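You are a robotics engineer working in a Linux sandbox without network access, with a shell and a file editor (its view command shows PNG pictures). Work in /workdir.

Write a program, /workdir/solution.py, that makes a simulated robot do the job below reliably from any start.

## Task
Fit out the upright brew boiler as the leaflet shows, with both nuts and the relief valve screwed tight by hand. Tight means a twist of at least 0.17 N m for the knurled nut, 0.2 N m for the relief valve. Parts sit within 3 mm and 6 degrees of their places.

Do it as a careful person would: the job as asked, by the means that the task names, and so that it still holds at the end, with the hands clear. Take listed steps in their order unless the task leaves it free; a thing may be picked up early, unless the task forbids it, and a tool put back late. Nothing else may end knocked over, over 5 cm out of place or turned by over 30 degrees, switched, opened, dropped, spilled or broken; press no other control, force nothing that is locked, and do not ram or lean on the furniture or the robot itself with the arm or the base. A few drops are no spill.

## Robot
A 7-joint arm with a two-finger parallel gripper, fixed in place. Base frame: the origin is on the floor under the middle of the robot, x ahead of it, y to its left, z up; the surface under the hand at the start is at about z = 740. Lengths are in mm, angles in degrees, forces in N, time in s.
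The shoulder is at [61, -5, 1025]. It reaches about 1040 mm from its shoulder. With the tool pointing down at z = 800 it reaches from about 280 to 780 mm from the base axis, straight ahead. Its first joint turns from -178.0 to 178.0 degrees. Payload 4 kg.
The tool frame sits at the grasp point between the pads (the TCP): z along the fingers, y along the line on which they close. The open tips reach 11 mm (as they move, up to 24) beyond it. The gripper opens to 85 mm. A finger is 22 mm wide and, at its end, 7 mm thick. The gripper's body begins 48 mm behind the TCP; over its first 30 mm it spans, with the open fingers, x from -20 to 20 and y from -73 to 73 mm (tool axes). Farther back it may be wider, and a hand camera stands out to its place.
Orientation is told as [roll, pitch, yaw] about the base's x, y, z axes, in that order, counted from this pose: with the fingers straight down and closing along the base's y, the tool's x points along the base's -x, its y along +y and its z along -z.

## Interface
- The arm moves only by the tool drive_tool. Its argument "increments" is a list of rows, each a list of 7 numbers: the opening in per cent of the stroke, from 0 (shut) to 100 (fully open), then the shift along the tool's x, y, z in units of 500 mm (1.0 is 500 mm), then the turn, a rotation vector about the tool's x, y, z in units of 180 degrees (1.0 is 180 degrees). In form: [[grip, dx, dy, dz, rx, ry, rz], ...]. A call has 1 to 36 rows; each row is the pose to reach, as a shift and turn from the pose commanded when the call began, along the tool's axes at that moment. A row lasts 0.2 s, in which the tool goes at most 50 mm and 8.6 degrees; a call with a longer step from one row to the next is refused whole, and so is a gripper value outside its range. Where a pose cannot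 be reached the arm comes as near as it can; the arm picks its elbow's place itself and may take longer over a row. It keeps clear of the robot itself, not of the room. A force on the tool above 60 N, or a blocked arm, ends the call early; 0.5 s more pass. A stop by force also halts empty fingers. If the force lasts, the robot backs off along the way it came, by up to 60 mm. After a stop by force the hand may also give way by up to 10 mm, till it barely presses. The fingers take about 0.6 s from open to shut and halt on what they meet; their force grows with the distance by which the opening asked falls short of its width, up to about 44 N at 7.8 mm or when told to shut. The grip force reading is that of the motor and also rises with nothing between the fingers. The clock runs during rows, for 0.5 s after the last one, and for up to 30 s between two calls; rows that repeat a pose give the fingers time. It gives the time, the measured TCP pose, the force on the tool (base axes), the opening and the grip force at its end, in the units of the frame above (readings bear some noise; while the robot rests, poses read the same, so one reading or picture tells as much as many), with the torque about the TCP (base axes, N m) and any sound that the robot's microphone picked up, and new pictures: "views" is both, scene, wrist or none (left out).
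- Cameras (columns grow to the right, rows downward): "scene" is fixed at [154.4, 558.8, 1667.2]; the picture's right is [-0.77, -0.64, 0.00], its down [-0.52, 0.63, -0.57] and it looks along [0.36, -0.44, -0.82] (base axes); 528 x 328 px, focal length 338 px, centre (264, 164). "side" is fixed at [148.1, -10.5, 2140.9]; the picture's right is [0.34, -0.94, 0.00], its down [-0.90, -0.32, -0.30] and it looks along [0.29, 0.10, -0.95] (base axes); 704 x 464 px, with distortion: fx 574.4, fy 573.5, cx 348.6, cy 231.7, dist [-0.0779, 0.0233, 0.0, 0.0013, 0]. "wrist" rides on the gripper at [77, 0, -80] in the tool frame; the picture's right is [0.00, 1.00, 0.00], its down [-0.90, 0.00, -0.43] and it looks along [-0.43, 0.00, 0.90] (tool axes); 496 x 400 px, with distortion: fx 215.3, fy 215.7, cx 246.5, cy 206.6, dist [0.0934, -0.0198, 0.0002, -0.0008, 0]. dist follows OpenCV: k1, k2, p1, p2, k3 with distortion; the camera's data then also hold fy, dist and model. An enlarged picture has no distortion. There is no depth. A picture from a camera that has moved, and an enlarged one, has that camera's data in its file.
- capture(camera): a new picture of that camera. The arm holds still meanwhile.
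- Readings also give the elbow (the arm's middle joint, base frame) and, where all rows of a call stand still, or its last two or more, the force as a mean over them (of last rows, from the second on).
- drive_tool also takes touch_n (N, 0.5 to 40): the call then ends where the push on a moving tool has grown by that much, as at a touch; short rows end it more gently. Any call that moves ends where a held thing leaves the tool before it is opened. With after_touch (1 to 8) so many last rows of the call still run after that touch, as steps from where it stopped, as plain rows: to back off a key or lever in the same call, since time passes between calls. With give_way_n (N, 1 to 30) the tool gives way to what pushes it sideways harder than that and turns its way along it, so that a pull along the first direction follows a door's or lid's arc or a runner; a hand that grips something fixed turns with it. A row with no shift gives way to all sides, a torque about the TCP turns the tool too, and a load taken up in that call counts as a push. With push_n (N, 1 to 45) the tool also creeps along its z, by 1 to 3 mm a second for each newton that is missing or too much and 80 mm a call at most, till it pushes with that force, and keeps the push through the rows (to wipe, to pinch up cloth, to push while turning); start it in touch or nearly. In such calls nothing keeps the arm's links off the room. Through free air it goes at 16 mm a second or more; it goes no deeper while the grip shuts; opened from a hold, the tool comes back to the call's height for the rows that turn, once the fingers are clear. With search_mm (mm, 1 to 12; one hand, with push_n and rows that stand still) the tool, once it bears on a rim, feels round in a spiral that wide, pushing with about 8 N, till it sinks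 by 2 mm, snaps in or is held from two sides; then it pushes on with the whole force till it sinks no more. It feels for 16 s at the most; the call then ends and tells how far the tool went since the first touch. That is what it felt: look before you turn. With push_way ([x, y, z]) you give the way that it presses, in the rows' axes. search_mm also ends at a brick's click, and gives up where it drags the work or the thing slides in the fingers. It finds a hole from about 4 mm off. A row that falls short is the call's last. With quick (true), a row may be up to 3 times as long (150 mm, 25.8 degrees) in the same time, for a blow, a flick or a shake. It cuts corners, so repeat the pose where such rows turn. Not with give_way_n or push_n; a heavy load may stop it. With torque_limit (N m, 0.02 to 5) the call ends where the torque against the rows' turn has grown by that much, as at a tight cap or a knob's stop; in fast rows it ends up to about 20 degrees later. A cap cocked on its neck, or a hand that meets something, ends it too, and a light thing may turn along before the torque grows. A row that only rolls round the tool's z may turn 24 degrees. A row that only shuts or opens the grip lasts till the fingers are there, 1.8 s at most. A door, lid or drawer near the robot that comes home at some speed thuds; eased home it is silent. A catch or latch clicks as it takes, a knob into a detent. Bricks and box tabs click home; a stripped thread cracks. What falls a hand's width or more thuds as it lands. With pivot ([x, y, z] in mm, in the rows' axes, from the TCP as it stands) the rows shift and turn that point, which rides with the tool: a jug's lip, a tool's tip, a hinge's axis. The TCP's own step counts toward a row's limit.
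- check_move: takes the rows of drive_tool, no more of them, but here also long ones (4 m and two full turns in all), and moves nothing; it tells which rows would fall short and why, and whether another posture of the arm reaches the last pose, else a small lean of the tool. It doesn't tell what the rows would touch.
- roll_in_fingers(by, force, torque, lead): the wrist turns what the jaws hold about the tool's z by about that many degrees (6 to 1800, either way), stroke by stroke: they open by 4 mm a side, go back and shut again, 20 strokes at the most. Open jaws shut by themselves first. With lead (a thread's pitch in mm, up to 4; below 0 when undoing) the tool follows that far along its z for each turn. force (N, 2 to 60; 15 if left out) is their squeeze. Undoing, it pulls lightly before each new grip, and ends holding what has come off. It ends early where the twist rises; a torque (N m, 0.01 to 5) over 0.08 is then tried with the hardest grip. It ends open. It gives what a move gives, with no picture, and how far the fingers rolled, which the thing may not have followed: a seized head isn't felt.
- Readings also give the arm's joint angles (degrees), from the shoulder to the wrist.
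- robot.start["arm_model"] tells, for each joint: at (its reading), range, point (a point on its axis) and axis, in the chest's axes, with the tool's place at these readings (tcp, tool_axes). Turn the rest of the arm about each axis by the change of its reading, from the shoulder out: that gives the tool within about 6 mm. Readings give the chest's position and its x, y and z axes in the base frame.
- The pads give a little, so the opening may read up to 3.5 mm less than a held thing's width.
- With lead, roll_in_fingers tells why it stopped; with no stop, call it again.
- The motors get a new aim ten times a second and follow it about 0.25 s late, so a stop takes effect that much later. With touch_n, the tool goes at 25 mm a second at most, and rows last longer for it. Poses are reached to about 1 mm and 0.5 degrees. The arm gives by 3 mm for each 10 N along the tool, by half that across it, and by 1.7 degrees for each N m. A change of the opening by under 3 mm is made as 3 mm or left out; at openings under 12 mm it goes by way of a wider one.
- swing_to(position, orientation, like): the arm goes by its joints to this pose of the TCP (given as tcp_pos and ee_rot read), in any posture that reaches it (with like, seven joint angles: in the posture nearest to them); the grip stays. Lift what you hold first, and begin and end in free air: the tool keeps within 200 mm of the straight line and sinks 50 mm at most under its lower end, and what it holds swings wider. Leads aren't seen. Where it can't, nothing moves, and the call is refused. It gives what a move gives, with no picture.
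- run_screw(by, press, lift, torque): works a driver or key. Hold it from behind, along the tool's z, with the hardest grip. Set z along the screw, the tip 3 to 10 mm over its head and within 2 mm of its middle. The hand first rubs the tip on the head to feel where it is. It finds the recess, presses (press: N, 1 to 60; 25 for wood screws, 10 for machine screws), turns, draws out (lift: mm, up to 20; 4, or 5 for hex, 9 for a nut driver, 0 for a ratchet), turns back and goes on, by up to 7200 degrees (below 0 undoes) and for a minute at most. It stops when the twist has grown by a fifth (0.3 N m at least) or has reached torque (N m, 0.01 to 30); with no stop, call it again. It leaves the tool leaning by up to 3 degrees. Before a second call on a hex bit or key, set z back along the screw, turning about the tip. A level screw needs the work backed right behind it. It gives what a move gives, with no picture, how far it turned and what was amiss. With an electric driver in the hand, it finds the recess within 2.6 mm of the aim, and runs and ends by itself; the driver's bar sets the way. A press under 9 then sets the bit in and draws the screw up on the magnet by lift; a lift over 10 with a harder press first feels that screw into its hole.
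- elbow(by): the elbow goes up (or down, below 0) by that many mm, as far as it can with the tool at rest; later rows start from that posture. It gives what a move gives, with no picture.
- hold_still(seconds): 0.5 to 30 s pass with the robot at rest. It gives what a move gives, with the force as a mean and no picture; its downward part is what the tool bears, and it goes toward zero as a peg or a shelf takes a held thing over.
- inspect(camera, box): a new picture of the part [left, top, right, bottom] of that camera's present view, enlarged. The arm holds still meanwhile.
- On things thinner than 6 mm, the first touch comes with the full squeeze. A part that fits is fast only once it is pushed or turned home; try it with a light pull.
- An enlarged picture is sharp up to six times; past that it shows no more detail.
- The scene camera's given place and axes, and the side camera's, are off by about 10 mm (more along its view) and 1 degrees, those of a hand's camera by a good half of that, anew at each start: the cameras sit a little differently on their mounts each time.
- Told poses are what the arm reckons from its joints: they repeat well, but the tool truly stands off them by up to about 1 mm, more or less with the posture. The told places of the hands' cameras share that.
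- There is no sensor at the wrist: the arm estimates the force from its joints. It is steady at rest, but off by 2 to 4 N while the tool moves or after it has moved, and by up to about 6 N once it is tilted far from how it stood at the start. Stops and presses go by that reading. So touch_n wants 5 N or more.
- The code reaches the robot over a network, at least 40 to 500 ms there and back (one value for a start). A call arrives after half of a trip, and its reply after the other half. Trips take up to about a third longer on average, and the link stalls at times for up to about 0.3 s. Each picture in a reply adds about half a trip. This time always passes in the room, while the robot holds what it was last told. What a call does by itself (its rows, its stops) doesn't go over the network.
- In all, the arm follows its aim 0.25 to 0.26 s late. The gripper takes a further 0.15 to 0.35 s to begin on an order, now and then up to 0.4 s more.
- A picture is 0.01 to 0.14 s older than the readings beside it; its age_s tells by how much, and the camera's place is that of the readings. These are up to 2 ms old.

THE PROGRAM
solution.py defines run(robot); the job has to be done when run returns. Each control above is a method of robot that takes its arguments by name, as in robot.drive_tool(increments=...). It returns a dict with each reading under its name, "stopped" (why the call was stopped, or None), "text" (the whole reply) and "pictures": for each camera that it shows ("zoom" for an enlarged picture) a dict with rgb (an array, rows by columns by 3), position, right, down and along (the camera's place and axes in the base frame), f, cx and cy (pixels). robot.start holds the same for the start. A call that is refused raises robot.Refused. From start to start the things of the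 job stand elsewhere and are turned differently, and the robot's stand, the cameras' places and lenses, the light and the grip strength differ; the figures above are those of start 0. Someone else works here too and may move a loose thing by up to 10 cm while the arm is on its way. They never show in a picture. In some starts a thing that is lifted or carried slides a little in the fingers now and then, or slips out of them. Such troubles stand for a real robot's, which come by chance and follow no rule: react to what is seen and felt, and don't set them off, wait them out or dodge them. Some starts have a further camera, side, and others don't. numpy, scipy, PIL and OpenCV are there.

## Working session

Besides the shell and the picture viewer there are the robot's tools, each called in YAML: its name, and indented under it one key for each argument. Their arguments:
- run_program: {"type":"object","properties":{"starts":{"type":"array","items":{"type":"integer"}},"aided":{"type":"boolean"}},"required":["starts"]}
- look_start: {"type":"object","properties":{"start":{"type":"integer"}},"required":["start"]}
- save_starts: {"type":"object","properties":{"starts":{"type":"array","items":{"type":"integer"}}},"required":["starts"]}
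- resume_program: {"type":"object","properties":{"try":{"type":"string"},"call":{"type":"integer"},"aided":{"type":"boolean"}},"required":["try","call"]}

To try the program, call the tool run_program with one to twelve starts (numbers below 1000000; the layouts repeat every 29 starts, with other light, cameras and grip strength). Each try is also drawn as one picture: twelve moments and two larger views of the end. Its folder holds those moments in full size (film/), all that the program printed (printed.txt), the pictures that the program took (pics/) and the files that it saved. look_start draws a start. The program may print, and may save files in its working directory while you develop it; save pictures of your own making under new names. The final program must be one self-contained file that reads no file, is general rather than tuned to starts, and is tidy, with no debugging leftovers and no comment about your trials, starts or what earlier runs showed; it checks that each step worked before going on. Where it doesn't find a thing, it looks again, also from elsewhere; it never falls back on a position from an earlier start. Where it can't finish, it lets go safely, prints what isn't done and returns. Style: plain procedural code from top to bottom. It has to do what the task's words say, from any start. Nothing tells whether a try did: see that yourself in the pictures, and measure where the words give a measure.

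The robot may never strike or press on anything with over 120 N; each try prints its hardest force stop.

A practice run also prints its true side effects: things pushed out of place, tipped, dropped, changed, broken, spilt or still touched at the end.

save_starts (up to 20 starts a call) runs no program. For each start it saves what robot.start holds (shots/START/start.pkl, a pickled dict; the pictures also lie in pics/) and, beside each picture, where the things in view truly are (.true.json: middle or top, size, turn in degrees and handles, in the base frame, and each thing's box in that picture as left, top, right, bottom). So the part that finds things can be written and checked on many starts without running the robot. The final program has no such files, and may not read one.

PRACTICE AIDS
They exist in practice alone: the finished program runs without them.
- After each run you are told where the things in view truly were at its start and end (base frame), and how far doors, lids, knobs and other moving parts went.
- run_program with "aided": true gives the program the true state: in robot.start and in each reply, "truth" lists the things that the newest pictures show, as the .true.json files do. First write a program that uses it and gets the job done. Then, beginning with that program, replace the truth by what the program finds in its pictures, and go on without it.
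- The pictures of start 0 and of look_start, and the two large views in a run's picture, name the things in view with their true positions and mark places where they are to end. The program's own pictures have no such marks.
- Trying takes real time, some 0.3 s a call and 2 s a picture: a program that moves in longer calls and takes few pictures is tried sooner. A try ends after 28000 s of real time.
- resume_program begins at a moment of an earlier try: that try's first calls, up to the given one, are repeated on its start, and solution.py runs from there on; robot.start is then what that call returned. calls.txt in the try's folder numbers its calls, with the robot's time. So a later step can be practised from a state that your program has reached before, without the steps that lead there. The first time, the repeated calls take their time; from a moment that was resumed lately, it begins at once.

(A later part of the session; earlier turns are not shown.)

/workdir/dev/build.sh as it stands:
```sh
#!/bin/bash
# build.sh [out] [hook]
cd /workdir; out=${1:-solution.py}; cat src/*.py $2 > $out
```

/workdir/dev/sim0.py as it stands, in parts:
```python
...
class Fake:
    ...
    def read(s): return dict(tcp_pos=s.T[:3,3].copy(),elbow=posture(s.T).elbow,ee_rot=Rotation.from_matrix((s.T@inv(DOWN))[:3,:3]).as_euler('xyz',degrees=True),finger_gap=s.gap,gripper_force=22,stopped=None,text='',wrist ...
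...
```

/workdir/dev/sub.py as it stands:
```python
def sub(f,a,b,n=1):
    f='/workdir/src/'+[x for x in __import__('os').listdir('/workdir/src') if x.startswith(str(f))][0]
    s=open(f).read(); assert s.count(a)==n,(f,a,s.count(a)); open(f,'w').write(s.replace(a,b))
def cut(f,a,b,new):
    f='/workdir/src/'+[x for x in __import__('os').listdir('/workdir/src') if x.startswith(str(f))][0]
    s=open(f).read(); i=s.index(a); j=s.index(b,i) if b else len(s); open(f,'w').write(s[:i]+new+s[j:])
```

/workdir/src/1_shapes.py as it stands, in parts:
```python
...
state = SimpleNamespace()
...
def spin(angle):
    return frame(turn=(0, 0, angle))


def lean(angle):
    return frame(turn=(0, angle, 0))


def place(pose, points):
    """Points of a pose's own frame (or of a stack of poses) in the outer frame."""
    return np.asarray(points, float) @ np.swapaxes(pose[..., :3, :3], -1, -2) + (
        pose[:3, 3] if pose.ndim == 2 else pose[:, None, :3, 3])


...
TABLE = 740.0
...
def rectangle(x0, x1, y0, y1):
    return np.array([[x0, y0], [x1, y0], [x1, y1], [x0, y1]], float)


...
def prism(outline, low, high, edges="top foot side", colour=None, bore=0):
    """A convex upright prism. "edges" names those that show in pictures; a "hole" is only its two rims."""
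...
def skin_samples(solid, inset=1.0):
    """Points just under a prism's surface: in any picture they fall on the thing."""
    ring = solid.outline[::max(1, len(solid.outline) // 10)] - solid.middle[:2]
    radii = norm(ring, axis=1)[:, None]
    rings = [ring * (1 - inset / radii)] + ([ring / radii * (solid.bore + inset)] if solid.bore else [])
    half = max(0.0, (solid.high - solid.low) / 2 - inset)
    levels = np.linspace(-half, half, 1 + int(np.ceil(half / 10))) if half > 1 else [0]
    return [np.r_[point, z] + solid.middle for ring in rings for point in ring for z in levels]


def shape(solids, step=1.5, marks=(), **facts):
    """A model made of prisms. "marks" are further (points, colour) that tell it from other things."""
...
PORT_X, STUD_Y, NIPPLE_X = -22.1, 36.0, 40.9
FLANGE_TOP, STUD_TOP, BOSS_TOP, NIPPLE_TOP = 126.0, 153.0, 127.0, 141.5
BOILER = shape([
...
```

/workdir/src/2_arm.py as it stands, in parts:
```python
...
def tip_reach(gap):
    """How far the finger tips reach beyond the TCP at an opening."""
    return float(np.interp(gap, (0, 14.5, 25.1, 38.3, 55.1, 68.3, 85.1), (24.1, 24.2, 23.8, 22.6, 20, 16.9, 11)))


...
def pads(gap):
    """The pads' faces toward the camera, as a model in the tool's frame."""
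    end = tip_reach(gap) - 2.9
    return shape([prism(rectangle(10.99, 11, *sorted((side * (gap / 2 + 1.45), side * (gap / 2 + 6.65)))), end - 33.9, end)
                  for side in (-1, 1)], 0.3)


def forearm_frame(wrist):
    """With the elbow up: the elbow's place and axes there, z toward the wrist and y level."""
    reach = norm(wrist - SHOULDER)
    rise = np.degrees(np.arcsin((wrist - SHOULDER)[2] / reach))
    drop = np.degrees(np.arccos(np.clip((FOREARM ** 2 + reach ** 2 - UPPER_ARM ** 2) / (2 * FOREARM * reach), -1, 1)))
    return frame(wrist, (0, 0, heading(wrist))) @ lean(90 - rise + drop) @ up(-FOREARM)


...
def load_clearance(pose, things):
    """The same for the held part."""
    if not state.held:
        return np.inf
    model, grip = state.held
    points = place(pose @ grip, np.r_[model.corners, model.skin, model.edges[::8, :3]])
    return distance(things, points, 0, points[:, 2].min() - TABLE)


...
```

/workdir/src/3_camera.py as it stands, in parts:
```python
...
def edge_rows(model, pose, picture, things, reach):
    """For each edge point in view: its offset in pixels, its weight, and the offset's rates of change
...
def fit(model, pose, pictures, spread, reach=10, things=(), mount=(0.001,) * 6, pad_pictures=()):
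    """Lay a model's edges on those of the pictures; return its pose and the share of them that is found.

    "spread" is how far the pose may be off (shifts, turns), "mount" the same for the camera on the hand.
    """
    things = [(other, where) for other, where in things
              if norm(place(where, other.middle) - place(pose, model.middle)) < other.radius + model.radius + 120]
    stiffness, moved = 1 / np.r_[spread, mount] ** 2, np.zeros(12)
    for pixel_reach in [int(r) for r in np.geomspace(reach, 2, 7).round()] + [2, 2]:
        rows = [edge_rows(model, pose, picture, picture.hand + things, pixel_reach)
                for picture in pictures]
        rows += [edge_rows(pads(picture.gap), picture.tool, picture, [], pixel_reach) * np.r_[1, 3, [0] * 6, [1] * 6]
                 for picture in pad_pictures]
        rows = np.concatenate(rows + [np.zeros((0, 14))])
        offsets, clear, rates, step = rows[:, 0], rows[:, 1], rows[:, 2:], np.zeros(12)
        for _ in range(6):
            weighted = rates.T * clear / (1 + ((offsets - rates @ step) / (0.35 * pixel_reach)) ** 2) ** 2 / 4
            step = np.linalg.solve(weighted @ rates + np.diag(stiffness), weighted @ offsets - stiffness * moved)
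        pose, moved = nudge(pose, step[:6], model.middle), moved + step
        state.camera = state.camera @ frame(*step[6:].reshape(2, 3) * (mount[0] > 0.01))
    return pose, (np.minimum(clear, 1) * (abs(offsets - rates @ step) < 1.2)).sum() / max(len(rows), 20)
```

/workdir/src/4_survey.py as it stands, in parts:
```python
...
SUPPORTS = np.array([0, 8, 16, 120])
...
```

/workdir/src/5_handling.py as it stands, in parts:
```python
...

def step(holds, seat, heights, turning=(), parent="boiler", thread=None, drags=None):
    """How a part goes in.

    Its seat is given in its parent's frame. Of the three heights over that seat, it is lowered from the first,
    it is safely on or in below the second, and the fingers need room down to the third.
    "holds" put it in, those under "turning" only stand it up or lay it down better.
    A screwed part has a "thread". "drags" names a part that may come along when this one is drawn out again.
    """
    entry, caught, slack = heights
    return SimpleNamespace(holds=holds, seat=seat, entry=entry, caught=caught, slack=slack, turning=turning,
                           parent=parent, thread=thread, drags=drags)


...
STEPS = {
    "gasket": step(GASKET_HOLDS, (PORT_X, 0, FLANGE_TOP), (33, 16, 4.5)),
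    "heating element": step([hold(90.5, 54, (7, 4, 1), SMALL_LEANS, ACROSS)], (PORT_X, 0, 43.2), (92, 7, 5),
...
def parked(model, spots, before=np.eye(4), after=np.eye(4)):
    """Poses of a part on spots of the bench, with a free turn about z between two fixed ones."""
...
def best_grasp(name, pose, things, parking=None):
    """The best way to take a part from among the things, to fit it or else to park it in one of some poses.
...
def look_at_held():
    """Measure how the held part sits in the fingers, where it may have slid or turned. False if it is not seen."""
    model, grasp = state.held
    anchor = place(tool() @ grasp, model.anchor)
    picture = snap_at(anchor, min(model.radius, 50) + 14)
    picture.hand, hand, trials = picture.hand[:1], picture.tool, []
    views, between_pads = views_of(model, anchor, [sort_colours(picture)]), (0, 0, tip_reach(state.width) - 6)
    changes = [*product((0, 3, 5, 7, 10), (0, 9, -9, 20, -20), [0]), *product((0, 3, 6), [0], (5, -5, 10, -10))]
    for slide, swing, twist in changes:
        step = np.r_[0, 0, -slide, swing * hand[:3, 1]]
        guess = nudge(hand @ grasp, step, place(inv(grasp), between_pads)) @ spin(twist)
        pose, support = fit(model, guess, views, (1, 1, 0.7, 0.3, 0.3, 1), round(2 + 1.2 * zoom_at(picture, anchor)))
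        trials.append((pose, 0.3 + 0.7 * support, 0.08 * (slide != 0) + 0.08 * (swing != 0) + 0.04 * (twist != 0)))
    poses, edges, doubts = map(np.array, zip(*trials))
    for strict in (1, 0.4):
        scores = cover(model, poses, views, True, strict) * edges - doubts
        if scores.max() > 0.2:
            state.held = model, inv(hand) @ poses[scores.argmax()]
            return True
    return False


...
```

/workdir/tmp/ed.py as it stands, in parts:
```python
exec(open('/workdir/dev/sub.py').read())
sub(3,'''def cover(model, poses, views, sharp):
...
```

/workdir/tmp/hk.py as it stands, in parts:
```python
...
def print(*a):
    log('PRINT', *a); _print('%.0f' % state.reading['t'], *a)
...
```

run_program:
  starts: [0,3,12,14,1,2]
  aided: true

```text
start 0: the program ran to its end; ended at 1355 s after 758 calls; force stops 0; side effects: none; picture: runs/031_start0/film.png
truly, at the start (base frame, mm): upright brew boiler middle [588.0, 162.0, 816.0], turned 21.0 degrees; flange gasket middle [574.0, 465.0, 757.0], turned -77.0 degrees; coiled heating element middle [607.0, -189.0, 790.0], turned 31.0 degrees; thermostat probe middle [628.0, -14.0, 787.0], turned -86.0 degrees; copper washer middle [591.0, 382.0, 757.0], turned -77.0 degrees; knurled nut middle [351.0, 418.0, 746.0], turned 62.0 degrees; knurled nut middle [393.0, 314.0, 746.0], turned 101.0 degrees; relief valve middle [586.0, 0.0, 760.0], turned -164.0 degrees; kitting board middle [587.0, -67.0, 790.0], turned -86.0 degrees
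truly, at the end (base frame, mm): upright brew boiler middle [588.0, 162.0, 816.0], turned 21.0 degrees; flange gasket middle [567.0, 154.0, 867.0], turned 21.0 degrees; coiled heating element middle [567.0, 153.0, 833.0], turned -159.0 degrees; thermostat probe middle [567.0, 153.0, 869.0], turned 170.0 degrees; copper washer middle [626.0, 175.0, 869.0], turned 21.0 degrees; knurled nut middle [554.0, 187.0, 890.0], turned 169.0 degrees; knurled nut middle [580.0, 120.0, 890.0], turned -22.0 degrees; relief valve middle [626.0, 176.0, 900.0], turned 141.0 degrees; leaflet middle [858.0, 161.0, 873.0], turned -89.0 degrees; kitting board middle [587.0, -67.0, 790.0], turned -87.0 degrees; kitting board middle [542.0, 412.0, 748.0], turned -77.0 degrees
98 Trouble with the gasket: FORCED DROP.
187 Trouble with the heating element: the fingers did not close on the heating element.
333 Trouble with the first nut: FORCED DROP.
403 Trouble with the first nut: the first nut is upside down.
614 Trouble with the thermostat probe: FORCED DROP.
758 Trouble with the thermostat probe: the thermostat probe would not go in.
817 Trouble with the thermostat probe: the thermostat probe is no longer where it was.
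873 Trouble with the thermostat probe: the thermostat probe would not go in.
999 Trouble with the copper washer: FORCED DROP.
1192 Trouble with the relief valve: FORCED DROP.
1355 The boiler is fitted out.

start 3: the program ran to its end; ended at 1110 s after 639 calls; force stops 0; side effects: none; picture: runs/031_start3/film.png
truly, at the start (base frame, mm): upright brew boiler middle [536.0, 217.0, 816.0], turned -2.0 degrees; flange gasket middle [658.0, 469.0, 757.0], turned -97.0 degrees; coiled heating element middle [634.0, 13.0, 790.0], turned -26.0 degrees; thermostat probe middle [645.0, -66.0, 787.0], turned -93.0 degrees; copper washer middle [645.0, 385.0, 757.0], turned -97.0 degrees; knurled nut middle [438.0, 354.0, 746.0], turned 63.0 degrees; knurled nut middle [591.0, 370.0, 754.0], turned -15.0 degrees; relief valve middle [559.0, -109.0, 760.0], turned -45.0 degrees
truly, at the end (base frame, mm): upright brew boiler middle [537.0, 217.0, 816.0], turned -2.0 degrees; flange gasket middle [514.0, 217.0, 867.0], turned 178.0 degrees; coiled heating element middle [514.0, 218.0, 833.0], turned 178.0 degrees; thermostat probe middle [514.0, 217.0, 869.0], turned 119.0 degrees; copper washer middle [577.0, 216.0, 869.0], turned -153.0 degrees; knurled nut middle [516.0, 253.0, 890.0], turned -164.0 degrees; knurled nut middle [514.0, 181.0, 890.0], turned 26.0 degrees; relief valve middle [578.0, 216.0, 900.0], turned -167.0 degrees; leaflet middle [863.0, 267.0, 873.0], turned -95.0 degrees; kitting board middle [609.0, 430.0, 748.0], turned -97.0 degrees; kitting board middle [598.0, -114.0, 790.0], turned -93.0 degrees
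88 Trouble with the gasket: FORCED DROP.
263 Trouble with the heating element: the fingers did not close on the heating element.
313 Trouble with the heating element: the heating element is no longer where it was.
462 Trouble with the first nut: FORCED DROP.
536 Trouble with the first nut: the first nut is upside down.
718 Trouble with the thermostat probe: FORCED DROP.
830 Trouble with the copper washer: FORCED DROP.
963 Trouble with the relief valve: FORCED DROP.
1110 The boiler is fitted out.

start 12: the program ran to its end; ended at 1083 s after 576 calls; force stops 0; side effects: none; picture: runs/031_start12/film.png
truly, at the start (base frame, mm): upright brew boiler middle [531.0, 92.0, 816.0], turned -66.0 degrees; flange gasket middle [604.0, 355.0, 757.0], turned -90.0 degrees; coiled heating element middle [683.0, -85.0, 790.0], turned -12.0 degrees; thermostat probe middle [598.0, -138.0, 787.0], turned -79.0 degrees; copper washer middle [601.0, 270.0, 757.0], turned -90.0 degrees; knurled nut middle [519.0, 458.0, 746.0], turned 46.0 degrees; knurled nut middle [413.0, 251.0, 746.0], turned 120.0 degrees; relief valve middle [449.0, -61.0, 752.0], turned 90.0 degrees; kitting board middle [563.0, -196.0, 790.0], turned -79.0 degrees
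truly, at the end (base frame, mm): upright brew boiler middle [531.0, 92.0, 816.0], turned -66.0 degrees; flange gasket middle [522.0, 112.0, 867.0], turned -67.0 degrees; coiled heating element middle [523.0, 112.0, 833.0], turned -66.0 degrees; thermostat probe middle [522.0, 112.0, 869.0], turned -94.0 degrees; copper washer middle [548.0, 55.0, 869.0], turned -33.0 degrees; knurled nut middle [489.0, 98.0, 890.0], turned -140.0 degrees; knurled nut middle [555.0, 127.0, 890.0], turned -134.0 degrees; relief valve middle [547.0, 55.0, 900.0], turned -81.0 degrees; leaflet middle [865.0, -1.0, 873.0], turned -96.0 degrees; kitting board middle [563.0, -196.0, 790.0], turned -79.0 degrees; kitting board middle [562.0, 311.0, 748.0], turned -89.0 degrees
103 Trouble with the gasket: FORCED DROP.
174 Trouble with the gasket: the fingers did not close on the gasket.
317 Trouble with the first nut: FORCED DROP.
440 Trouble with the thermostat probe: FORCED DROP.
660 Trouble with the thermostat probe: the thermostat probe would not go in.
777 Trouble with the copper washer: FORCED DROP.
926 Trouble with the relief valve: FORCED DROP.
1082 The boiler is fitted out.

start 14: the program ran to its end; ended at 921 s after 547 calls; force stops 0; side effects: none; picture: runs/031_start14/film.png
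truly, at the start (base frame, mm): upright brew boiler middle [652.0, 90.0, 816.0], turned 128.0 degrees; flange gasket middle [624.0, 392.0, 757.0], turned -68.0 degrees; coiled heating element middle [479.0, -109.0, 790.0], turned -155.0 degrees; thermostat probe middle [634.0, -210.0, 787.0], turned -114.0 degrees; copper washer middle [653.0, 312.0, 757.0], turned -68.0 degrees; knurled nut middle [511.0, 307.0, 754.0], turned 59.0 degrees; knurled nut middle [532.0, 233.0, 752.0], turned 38.0 degrees; relief valve middle [459.0, -10.0, 752.0], turned 132.0 degrees; kitting board middle [573.0, -237.0, 790.0], turned -114.0 degrees
truly, at the end (base frame, mm): upright brew boiler middle [652.0, 90.0, 816.0], turned 128.0 degrees; flange gasket middle [666.0, 72.0, 867.0], turned -51.0 degrees; coiled heating element middle [666.0, 72.0, 833.0], turned -51.0 degrees; thermostat probe middle [666.0, 73.0, 869.0], turned 95.0 degrees; copper washer middle [626.0, 122.0, 869.0], turned 117.0 degrees; knurled nut middle [637.0, 50.0, 890.0], turned -52.0 degrees; knurled nut middle [694.0, 95.0, 890.0], turned 159.0 degrees; relief valve middle [627.0, 122.0, 900.0], turned 174.0 degrees; leaflet middle [897.0, 112.0, 873.0], turned -91.0 degrees; kitting board middle [600.0, 334.0, 748.0], turned -68.0 degrees; kitting board middle [573.0, -237.0, 790.0], turned -114.0 degrees
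88 Trouble with the gasket: FORCED DROP.
228 Trouble with the first nut: FORCED DROP.
346 Trouble with the thermostat probe: FORCED DROP.
528 Trouble with the thermostat probe: the thermostat probe would not go in.
630 Trouble with the copper washer: FORCED DROP.
797 Trouble with the relief valve: FORCED DROP.
921 The boiler is fitted out.

start 1: the program ran to its end; ended at 1121 s after 657 calls; force stops 0; side effects: none; picture: runs/031_start1/film.png
truly, at the start (base frame, mm): upright brew boiler middle [601.0, 154.0, 816.0], turned -60.0 degrees; flange gasket middle [629.0, 450.0, 757.0], turned -84.0 degrees; coiled heating element middle [723.0, -123.0, 790.0], turned -103.0 degrees; thermostat probe middle [638.0, -55.0, 787.0], turned -79.0 degrees; copper washer middle [636.0, 365.0, 757.0], turned -84.0 degrees; knurled nut middle [456.0, 539.0, 746.0], turned 103.0 degrees; knurled nut middle [500.0, 411.0, 754.0], turned -34.0 degrees; relief valve middle [447.0, -25.0, 752.0], turned -95.0 degrees; kitting board middle [604.0, -113.0, 790.0], turned -79.0 degrees
truly, at the end (base frame, mm): upright brew boiler middle [601.0, 154.0, 816.0], turned -60.0 degrees; flange gasket middle [590.0, 173.0, 867.0], turned -59.0 degrees; coiled heating element middle [591.0, 173.0, 833.0], turned -60.0 degrees; thermostat probe middle [590.0, 173.0, 869.0], turned 32.0 degrees; copper washer middle [622.0, 118.0, 869.0], turned -165.0 degrees; knurled nut middle [559.0, 154.0, 890.0], turned 157.0 degrees; knurled nut middle [621.0, 191.0, 890.0], turned 58.0 degrees; relief valve middle [622.0, 118.0, 900.0], turned 150.0 degrees; leaflet middle [838.0, 290.0, 873.0], turned -86.0 degrees; kitting board middle [604.0, -113.0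, 790.0], turned -78.0 degrees; kitting board middle [591.0, 400.0, 748.0], turned -84.0 degrees
89 Trouble with the gasket: FORCED DROP.
185 Trouble with the heating element: the fingers did not close on the heating element.
311 Trouble with the first nut: FORCED DROP.
383 Trouble with the first nut: the first nut is upside down.
586 Trouble with the thermostat probe: FORCED DROP.
711 Trouble with the copper washer: FORCED DROP.
772 Trouble with the copper washer: the part left the fingers.
835 Trouble with the copper washer: the part left the fingers.
974 Trouble with the relief valve: FORCED DROP.
1121 The boiler is fitted out.

start 2: the program ran to its end; ended at 811 s after 490 calls; force stops 0; side effects: none; picture: runs/031_start2/film.png
truly, at the start (base frame, mm): upright brew boiler middle [566.0, 125.0, 816.0], turned 131.0 degrees; flange gasket middle [609.0, 423.0, 757.0], turned -90.0 degrees; coiled heating element middle [587.0, -252.0, 790.0], turned 119.0 degrees; thermostat probe middle [584.0, -92.0, 787.0], turned -75.0 degrees; copper washer middle [605.0, 338.0, 757.0], turned -90.0 degrees; knurled nut middle [391.0, 293.0, 746.0], turned -10.0 degrees; knurled nut middle [541.0, 320.0, 754.0], turned -4.0 degrees; relief valve middle [332.0, -68.0, 752.0], turned -64.0 degrees; kitting board middle [554.0, -152.0, 790.0], turned -75.0 degrees; leaflet middle [799.0, 46.0, 873.0], turned -88.0 degrees
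truly, at the end (base frame, mm): upright brew boiler middle [566.0, 125.0, 816.0], turned 131.0 degrees; flange gasket middle [579.0, 108.0, 867.0], turned 131.0 degrees; coiled heating element middle [580.0, 109.0, 833.0], turned 131.0 degrees; thermostat probe middle [580.0, 109.0, 869.0], turned -140.0 degrees; copper washer middle [539.0, 155.0, 869.0], turned -94.0 degrees; knurled nut middle [553.0, 85.0, 890.0], turned -154.0 degrees; knurled nut middle [607.0, 132.0, 890.0], turned -117.0 degrees; relief valve middle [539.0, 156.0, 900.0], turned 101.0 degrees; leaflet middle [799.0, 46.0, 873.0], turned -88.0 degrees; kitting board middle [564.0, 378.0, 748.0], turned -90.0 degrees; kitting board middle [554.0, -152.0, 790.0], turned -75.0 degrees
86 Trouble with the gasket: FORCED DROP.
225 Trouble with the first nut: FORCED DROP.
340 Trouble with the thermostat probe: FORCED DROP.
407 Trouble with the thermostat probe: the boiler is no longer where it was.
502 Trouble with the copper washer: FORCED DROP.
706 Trouble with the relief valve: FORCED DROP.
811 The boiler is fitted out.
```

```bash
cd /workdir; g(){ sed -n "/DROPPED thermostat/,/$2/p" runs/$1/log.txt | grep -E "PRINT|plan_grasp|held moved|locate thermo|touch_n|> p(ick|ark)|track_boiler" | sed -E 's/ cpu.*//; s/ T \[[^]]*\]//; s/ q \[[^]]*\]//; s/the force on.*/TOUCH/; s/ +/ /g' | cut -c1-190; echo; }; g 031_start14 "would not go in" | grep -v track_boiler | head -50; g 031_start2 "boiler is no longer"
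```

```text
 346.5 #201 PRINT Trouble with the thermostat probe: FORCED DROP.
 376.3 #224 < locate thermostat probe [ 643.3 -114.8 747.1] yaw 113.5 tilt 89.0 sure 0.63 truth [([641.0, -115.0, 747.0], -179.0, 89)]
 376.3 #224 < plan_grasp thermostat probe parking None slant 14 goal [641.3 -82.6 769. ] spare 12 flat 0
 388.5 #228 < locate thermostat probe [ 642.6 -114.2 746.8] yaw 117.1 tilt 89.0 sure 0.62 truth [([641.0, -115.0, 747.0], -179.0, 89)]
 388.5 #228 < plan_grasp thermostat probe parking None slant 13 goal [642.1 -82. 768.9] spare 12 flat 0
 388.5 #228 > pick thermostat probe
 393.0 #232 . drive n=5 g=25.8 {'touch_n': 8} -> [642.2, -81.7, 769.2] [-2.1, 12.6, 88.9] gap 25.9 F [-0.1, 0.6, -0.6] 
 404.0 #237 held moved True [ 0.7 -0.5 0.1] [-0. -0. -0.1] world [670.5 41.8 971.4] yaw -41.6 tilt 76.3 truth [([670.0, 42.0, 971.0], 42.0, 77)]
 411.7 #242 . drive n=24 g=0.0 {'touch_n': 6} -> [652.9, 90.4, 946.0] [2.1, -76.6, -53.6] gap 13.9 F [1.1, 3.0, 1.5] stopped in row 6: TOUCH
 418.5 #246 held moved True [-1. 0.1 0.5] [-0. -9. -0.2] world [670.9 39.1 967.8] yaw -40.9 tilt 67.5 truth [([670.0, 42.0, 972.0], 44.0, 76)]
 424.0 #249 . drive n=24 g=0.0 {'touch_n': 6} -> [653.7, 87.9, 955.3] [2.4, -68.2, -53.6] gap 13.9 F [-1.3, 0.8, 1.7] stopped in row 3: TOUCH
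 429.9 #253 held moved True [-0.6 0.1 -0.1] [-0. 0. 0.2] world [670.1 37.3 966.8] yaw -41.8 tilt 67.6 truth [([669.0, 41.0, 972.0], 38.0, 79)]
 434.4 #255 . drive n=24 g=0.0 {'touch_n': 6} -> [653.6, 88.9, 955.5] [1.8, -67.8, -53.0] gap 13.9 F [1.0, 1.7, 3.0] stopped in row 3: TOUCH
 440.0 #259 held moved True [-0.4 -0.1 -0.1] [-0. 0. 0.1] world [670.2 37. 966.5] yaw -42.4 tilt 67.6 truth [([669.0, 41.0, 972.0], 37.0, 80)]
 447.3 #264 . drive n=24 g=0.0 {'touch_n': 6} -> [652.5, 91.0, 955.3] [1.3, -67.3, -52.6] gap 13.9 F [0.4, 1.3, 2.1] stopped in row 3: TOUCH
 452.9 #268 held moved True [-0.4 0. 0. ] [-0. 0. 0.4] world [670.6 37.2 967.7] yaw -42.1 tilt 67.3 truth [([669.0, 41.0, 974.0], 34.0, 82)]
 460.0 #273 . drive n=24 g=0.0 {'touch_n': 6} -> [653.8, 91.7, 954.7] [0.5, -67.5, -52.0] gap 13.9 F [0.8, 2.6, 1.3] stopped in row 3: TOUCH
 465.4 #277 held moved True [-0.5 -0.1 -0.2] [-0. 0. -0.1] world [670.9 36.1 967.1] yaw -41.8 tilt 67.6 truth [([669.0, 40.0, 974.0], 31.0, 83)]
 472.7 #282 . drive n=24 g=0.0 {'touch_n': 6} -> [652.3, 89.4, 954.6] [0.0, -67.9, -51.4] gap 13.9 F [-0.8, 2.2, 1.9] stopped in row 3: TOUCH
 478.3 #286 held moved True [-0.2 -0. -0.1] [-0. 0. 0.] world [671.1 36.5 966.7] yaw -42.3 tilt 67.4 truth [([670.0, 41.0, 973.0], 31.0, 84)]
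 485.5 #291 . drive n=24 g=0.0 {'touch_n': 6} -> [655.0, 87.1, 953.5] [0.6, -67.8, -52.0] gap 13.9 F [-0.4, 1.3, 0.4] stopped in row 3: TOUCH
 491.3 #295 held moved True [-0.5 0. -0.3] [-0. 0. 0.1] world [671.7 35.8 968.3] yaw -42.1 tilt 67.6 truth [([670.0, 40.0, 976.0], 25.0, 86)]
 499.2 #300 . drive n=24 g=0.0 {'touch_n': 6} -> [650.6, 92.8, 946.9] [-1.0, -67.7, -50.1] gap 13.9 F [-0.3, 1.8, 1.2] stopped in row 6: TOUCH
 506.5 #304 held moved True [-0.6 -0. -0.2] [ 0. 0. -0.] world [670.4 37.4 967.2] yaw -42.3 tilt 67.5 truth [([669.0, 42.0, 976.0], 23.0, 88)]
 513.8 #309 . drive n=24 g=0.0 {'touch_n': 6} -> [655.9, 86.0, 952.7] [0.0, -67.8, -51.0] gap 13.9 F [0.4, 0.6, 2.3] stopped in row 3: TOUCH
 519.4 #313 held moved True [1.4 0.1 0.1] [-0.1 20. 0.4] world [670.4 38.1 976.6] yaw -42.5 tilt 87.6 truth [([669.0, 40.0, 977.0], 23.0, 88)]
 525.4 #315 . drive n=24 g=0.0 {'touch_n': 6} -> [649.5, 94.5, 942.8] [-6.3, -87.8, -44.7] gap 13.9 F [0.0, 2.1, 2.7] stopped in row 4: TOUCH
 527.8 #316 PRINT Trouble with the thermostat probe: the thermostat probe would not go in.

 339.6 #207 PRINT Trouble with the thermostat probe: FORCED DROP.
 370.2 #230 < track_boiler True [565.3 125.1 739.5] yaw 131.0 tilt 0.2 truth [([566.0, 125.0, 816.0], 131.0, 0)]
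 370.2 #230 < locate thermostat probe [530.7 -32.3 746.7] yaw -87.3 tilt 83.5 sure 0.60 truth [([532.0, -32.0, 747.0], 154.0, 89)]
 370.2 #230 < plan_grasp thermostat probe parking None slant 40 goal [515. -61. 769.8] spare 12 flat 0
 383.6 #234 < locate thermostat probe [532.2 -32.1 746. ] yaw -146.2 tilt 82.6 sure 0.53 truth [([532.0, -32.0, 747.0], 154.0, 89)]
 383.6 #234 < plan_grasp thermostat probe parking None slant 38 goal [517.8 -60.8 769.9] spare 12 flat 0
 383.6 #234 > pick thermostat probe
 388.8 #238 . drive n=5 g=25.8 {'touch_n': 8} -> [517.7, -60.2, 769.4] [-0.7, -37.7, 64.0] gap 25.7 F [-1.7, -0.4, -0.7] 
 399.7 #242 < track_boiler True [564.4 125.3 739.5] yaw 130.3 tilt 0.2 truth [([566.0, 125.0, 816.0], 131.0, 0)]
 399.7 #243 held moved True [0.7 0.2 1.9] [ 0.1 -9.1 -0.3] world [574.2 112.3 953.9] yaw -78.9 tilt 9.5 truth [([575.0, 111.0, 955.0], -139.0, 7)]
 402.7 #246 . drive n=24 g=0.0 {'touch_n': 6} -> [565.4, 125.1, 943.5] [-0.3, 53.9, 129.8] gap 13.9 F [-1.6, -0.9, 1.1] stopped in row 6: TOUCH
 406.6 #249 < track_boiler False [564.4 125.3 739.5] yaw 130.3 tilt 0.2 truth [([566.0, 125.0, 816.0], 131.0, 0)]
 406.6 #249 PRINT Trouble with the thermostat probe: the boiler is no longer where it was.
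```

```bash
cd /workdir && dev/build.sh tmp/final.py; awk 'length>120{print FILENAME":"FNR": "$0}' src/*.py; wc -l tmp/final.py; python3 - <<'E'
import ast,re
s=open('/workdir/tmp/final.py').read(); t=ast.parse(s)
names=[n.name for n in t.body if isinstance(n,(ast.FunctionDef,ast.ClassDef))]+[x.id for n in t.body if isinstance(n,ast.Assign) for tg in n.targets for x in ast.walk(tg) if isinstance(x,ast.Name)]
print('unused',[n for n in names if len(re.findall(r'\b%s\b'%n,s))<2])
print('dups',[n for n in set(names) if names.count(n)>1])
# locals that shadow module-level functions
top=set(names)
for f in t.body:
    if isinstance(f,ast.FunctionDef):
        loc={x.id for x in ast.walk(f) if isinstance(x,ast.Name) and isinstance(x.ctx,ast.Store)}|{a.arg for x in ast.walk(f) if isinstance(x,ast.arguments) for a in x.args}
        if loc&top: print(f.name,loc&top)
E
```

```text
src/2_arm.py:50:     return shape([prism(rectangle(10.99, 11, *sorted((side * (gap / 2 + 1.45), side * (gap / 2 + 6.65)))), end - 33.9, end)
src/2_arm.py:214:     return (abs(angles) <= np.maximum((140, 114, 168), abs(angles[0]) + 3)).all() and abs(np.diff(angles, axis=0)).max() < 35
src/3_camera.py:33:         f=shot["f"], centre=np.array([shot["cx"], shot["cy"]]) - 0.5, size=np.array(rgb.shape[1::-1]), tool=pose, gap=gap,
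src/3_camera.py:245:     merit = (here >= after) * (here > before) * here ** 2 / (here ** 2 + 0.08 ** 2) * np.exp(-1.4 * (steps / reach) ** 2)
src/4_survey.py:127:         levels = [TABLE + support - lowest for support in SUPPORTS if abs(TABLE + support - lowest + anchor[2] - spot[2]) < 20]
src/5_handling.py:164:                     plan = SimpleNamespace(goal=goal, hold=where, spare=spare, flat=not depth, kind=kind, parking=parking)
src/5_handling.py:190:             beds = [parked(model, [spot], spin(way) @ lean(model.tilts[2])) for spot in spots[:4] for way in (0, 90, 270)]
src/5_handling.py:191:             plan = best_grasp(name, pose, things, sum((bed for bed in beds if best_grasp(name, bed[0], things, upright)), []))
1729 tmp/final.py
unused ['run', 'STUD_TOP', 'NIPPLE_TOP']
dups []
nudge {'step'}
edge_samples {'step'}
skin_samples {'rings'}
shape {'step'}
forearm_frame {'rise'}
load_clearance {'grip'}
drive {'step'}
between {'step'}
glide {'step'}
carry_over {'step'}
fit {'step'}
look_at_held {'step'}
```

```bash
cd /workdir && python3 - <<'E'
exec(open('/workdir/dev/sub.py').read())
import re
sub(1,"FLANGE_TOP, STUD_TOP, BOSS_TOP, NIPPLE_TOP = 126.0, 153.0, 127.0, 141.5","FLANGE_TOP, BOSS_TOP = 126.0, 127.0")
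sub(1,"    rings = [ring * (1","    loops = [ring * (1")
sub(1,"for ring in rings for point in ring for z in levels]","for loop in loops for point in loop for z in levels]")
sub(2,"""    end = tip_reach(gap) - 2.9
    return shape([prism(rectangle(10.99, 11, *sorted((side * (gap / 2 + 1.45), side * (gap / 2 + 6.65)))), end - 33.9, end)
                  for side in (-1, 1)], 0.3)""","""    end, across = tip_reach(gap) - 2.9, gap / 2 + np.array([1.45, 6.65])
    return shape([prism(rectangle(10.99, 11, *sorted(side * across)), end - 33.9, end) for side in (-1, 1)], 0.3)""")
sub(2,"    rise = np.degrees(np.arcsin","    climb = np.degrees(np.arcsin")
sub(2,"lean(90 - rise + drop)","lean(90 - climb + drop)")
sub(2,"""    model, grip = state.held
    points = place(pose @ grip,""","""    model, grasp = state.held
    points = place(pose @ grasp,""")
sub(2,"""    return (abs(angles) <= np.maximum((140, 114, 168), abs(angles[0]) + 3)).all() and abs(np.diff(angles, axis=0)).max() < 35""",
"""    limits = np.maximum((140, 114, 168), abs(angles[0]) + 3)
    return (abs(angles) <= limits).all() and abs(np.diff(angles, axis=0)).max() < 35""")
sub(3,"""        f=shot["f"], centre=np.array([shot["cx"], shot["cy"]]) - 0.5, size=np.array(rgb.shape[1::-1]), tool=pose, gap=gap,
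        hand=[""","""        f=shot["f"], centre=np.array([shot["cx"], shot["cy"]]) - 0.5, size=np.array(rgb.shape[1::-1]), tool=pose,
        gap=gap, hand=[""")
sub(3,"""    merit = (here >= after) * (here > before) * here ** 2 / (here ** 2 + 0.08 ** 2) * np.exp(-1.4 * (steps / reach) ** 2)
""","""    peaks = (here >= after) & (here > before)
    merit = peaks * here ** 2 / (here ** 2 + 0.08 ** 2) * np.exp(-1.4 * (steps / reach) ** 2)
""")
sub(3,"""        rows = [edge_rows(model, pose, picture, picture.hand + things, pixel_reach)
                for picture in pictures]""","""        rows = [edge_rows(model, pose, picture, picture.hand + things, pixel_reach) for picture in pictures]""")
sub(4,"""        levels = [TABLE + support - lowest for support in SUPPORTS if abs(TABLE + support - lowest + anchor[2] - spot[2]) < 20]
""","""        levels = [z for z in TABLE + SUPPORTS - lowest if abs(z + anchor[2] - spot[2]) < 20]
""")
sub(5,"""                    plan = SimpleNamespace(goal=goal, hold=where, spare=spare, flat=not depth, kind=kind, parking=parking)
                    options.append((cost + (spare < 12), plan))""","""                    options.append((cost + (spare < 12), SimpleNamespace(
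                        goal=goal, hold=where, spare=spare, flat=not depth, kind=kind, parking=parking)))""")
sub(5,"""            beds = [parked(model, [spot], spin(way) @ lean(model.tilts[2])) for spot in spots[:4] for way in (0, 90, 270)]
            plan = best_grasp(name, pose, things, sum((bed for bed in beds if best_grasp(name, bed[0], things, upright)), []))
""","""            beds = [parked(model, [spot], spin(way) @ lean(model.tilts[2]))
                    for spot, way in product(spots[:4], (0, 90, 270))]
            better = [lying for bed in beds if best_grasp(name, bed[0], things, upright) for lying in bed]
            plan = best_grasp(name, pose, things, better)
""")
f='/workdir/src/5_handling.py'; s=open(f).read()
s=s.replace('def step(holds','def task(holds').replace('": step(','": task(')
open(f,'w').write(s)
E
awk 'length>120{print FILENAME":"FNR": "$0}' src/*.py; sed -n 1,60p src/5_handling.py
```

```text
# ---------------------------------------------------------------- the job, part by part

def hold(height, width, depths, leans, turns=None, squeeze=STROKE, corner=0):
    """Where the pads take a part: how high, across what width, how far the tips pass, at what leans and turns.

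    Tips that do not pass it pinch a flat part off what it lies on; "corner" shifts it to their lower corner.
    """
    return SimpleNamespace(height=height, width=width, depths=depths, leans=leans, turns=turns or ALL_ROUND,
                           squeeze=squeeze, corner=corner)


def task(holds, seat, heights, turning=(), parent="boiler", thread=None, drags=None):
    """How a part goes in.

    Its seat is given in its parent's frame. Of the three heights over that seat, it is lowered from the first,
    it is safely on or in below the second, and the fingers need room down to the third.
    "holds" put it in, those under "turning" only stand it up or lay it down better.
    A screwed part has a "thread". "drags" names a part that may come along when this one is drawn out again.
    """
    entry, caught, slack = heights
    return SimpleNamespace(holds=holds, seat=seat, entry=entry, caught=caught, slack=slack, turning=turning,
                           parent=parent, thread=thread, drags=drags)


ATTEMPTS = 8
WEAK_GRIP = 30
ASIDES = ((0, 0), (0, 0), (1.3, 0), (-1.3, 0), (0, 1.3), (0, -1.3), (3, 0), (-3, 0), (4.7, 0), (-4.7, 0))
SMALL_LEANS = (0, 6, -6, 12, -12, 18, -18)
ACROSS = {90: 0, 270: 0, 70: 0.8, 110: 0.8, 250: 0.8, 290: 0.8}
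ALL_ROUND = dict.fromkeys(range(0, 360, 15), 0)
PINCH_LEANS = (20, -20, 15, -15)
GASKET_HOLDS = [hold(1.4, 54, (3.4, 2), SMALL_LEANS, ACROSS, 3), hold(1.4, 54, (0,), (0,), ACROSS, 3),
                hold(1.4, 54, (0,), PINCH_LEANS, ACROSS, 3, corner=10)]
WASHER_HOLDS = [hold(1.1, 24, (3.1, 2), SMALL_LEANS, squeeze=3), hold(1.1, 24, (0,), PINCH_LEANS, squeeze=3, corner=10)]
NUT_HOLDS = [hold(6, 24, (4, 2), SMALL_LEANS + (28, -28))]
NUT_TURNING = [hold(6, 24, (4, 8), (45, -45)), hold(6, 24, (2,), (135, -135, 125, -125), corner=6),
               hold(6, 24, (3,), (65, -65, 90, -90, 115, -115, 155, -155, 180))]
ELEMENT_TURNING = [hold(height, 32.5, (11, 7), (-50, -62, -75, -90, -105, 75, 90, 105)) for height in (52, 40)]
PROBE_HOLDS = [hold(60, 13.8, (8, 4), SMALL_LEANS + (-45,)), hold(60, 13.8, (3.5,), (35, 45, 55, -55), corner=7),
               hold(62, 13.8, (4, 2), (-68, -76, -90))]
PROBE_TURNING = [hold(60, 13.8, (4, 2), (75, 90, 105, -105)), hold(29, 5.6, (4, 2), (90, -90, 70, -70, 110, -110))]
VALVE_TURNING = [hold(35, 23, (8, 5, 3.5), (-45, -60, -75, -90, -105, 60, 75, 90, 105))]

# Where a screwed part is turned: the height of the tips over its seat and its width, on its round and its hexagon.
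NUT_THREAD = SimpleNamespace(torque=0.17, round=(5, 24), hexagon=None)
VALVE_THREAD = SimpleNamespace(torque=0.2, round=(36, 23), hexagon=(12, 29))

STEPS = {
    "gasket": task(GASKET_HOLDS, (PORT_X, 0, FLANGE_TOP), (33, 16, 4.5)),
    "heating element": task([hold(90.5, 54, (7, 4, 1), SMALL_LEANS, ACROSS)], (PORT_X, 0, 43.2), (92, 7, 5),
                            ELEMENT_TURNING, drags="gasket"),
    "first nut": task(NUT_HOLDS, (PORT_X, STUD_Y, 138), (20, 10, 9), NUT_TURNING, thread=NUT_THREAD),
    "second nut": task(NUT_HOLDS, (PORT_X, -STUD_Y, 138), (20, 10, 9), NUT_TURNING, thread=NUT_THREAD),
    "thermostat probe": task(PROBE_HOLDS, (0, 0, 50.5), (50, 6, 3), PROBE_TURNING, "heating element"),
    "copper washer": task(WASHER_HOLDS, (NIPPLE_X, 0, 127.7), (20, 10, 4.5)),
    "relief valve": task([hold(35, 23, (10, 7), SMALL_LEANS)], (NIPPLE_X, 0, 129), (18, 9.5, 9), VALVE_TURNING,
                         thread=VALVE_THREAD)}


def seats(name):
```

```bash
cd /workdir && grep -ho "'[^']*ound[^']*'" runs/0{26,27,28,30,31}_*/log.txt | sort | uniq -c | sort -rn | head; OPENBLAS_NUM_THREADS=1 python3 dev/sim0.py "[3,9]" | cut -c1-200; dev/build.sh solution.py dev/hook_log.py
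```

```text
3 372s cpu 25 gask(a18 s18) elem(a0 s0) nut(a0 s0) [0.0] nut(a0 s0) [0.0] prob(a0 s0) wash(a6 s6) valv(a90 s3) valv(a60 s33) valv(a0 s0) [0.0]
9 407s cpu 24 gask(a12 s12) elem(a62 s22) elem(a75 s17) elem(a0 s0) nut(a6 s6) [0.0] nut(a0 s0) [0.0] prob(a0 s0) wash(a0 s0) valv(a60 s33) valv(a6 s6) [0.0]
```

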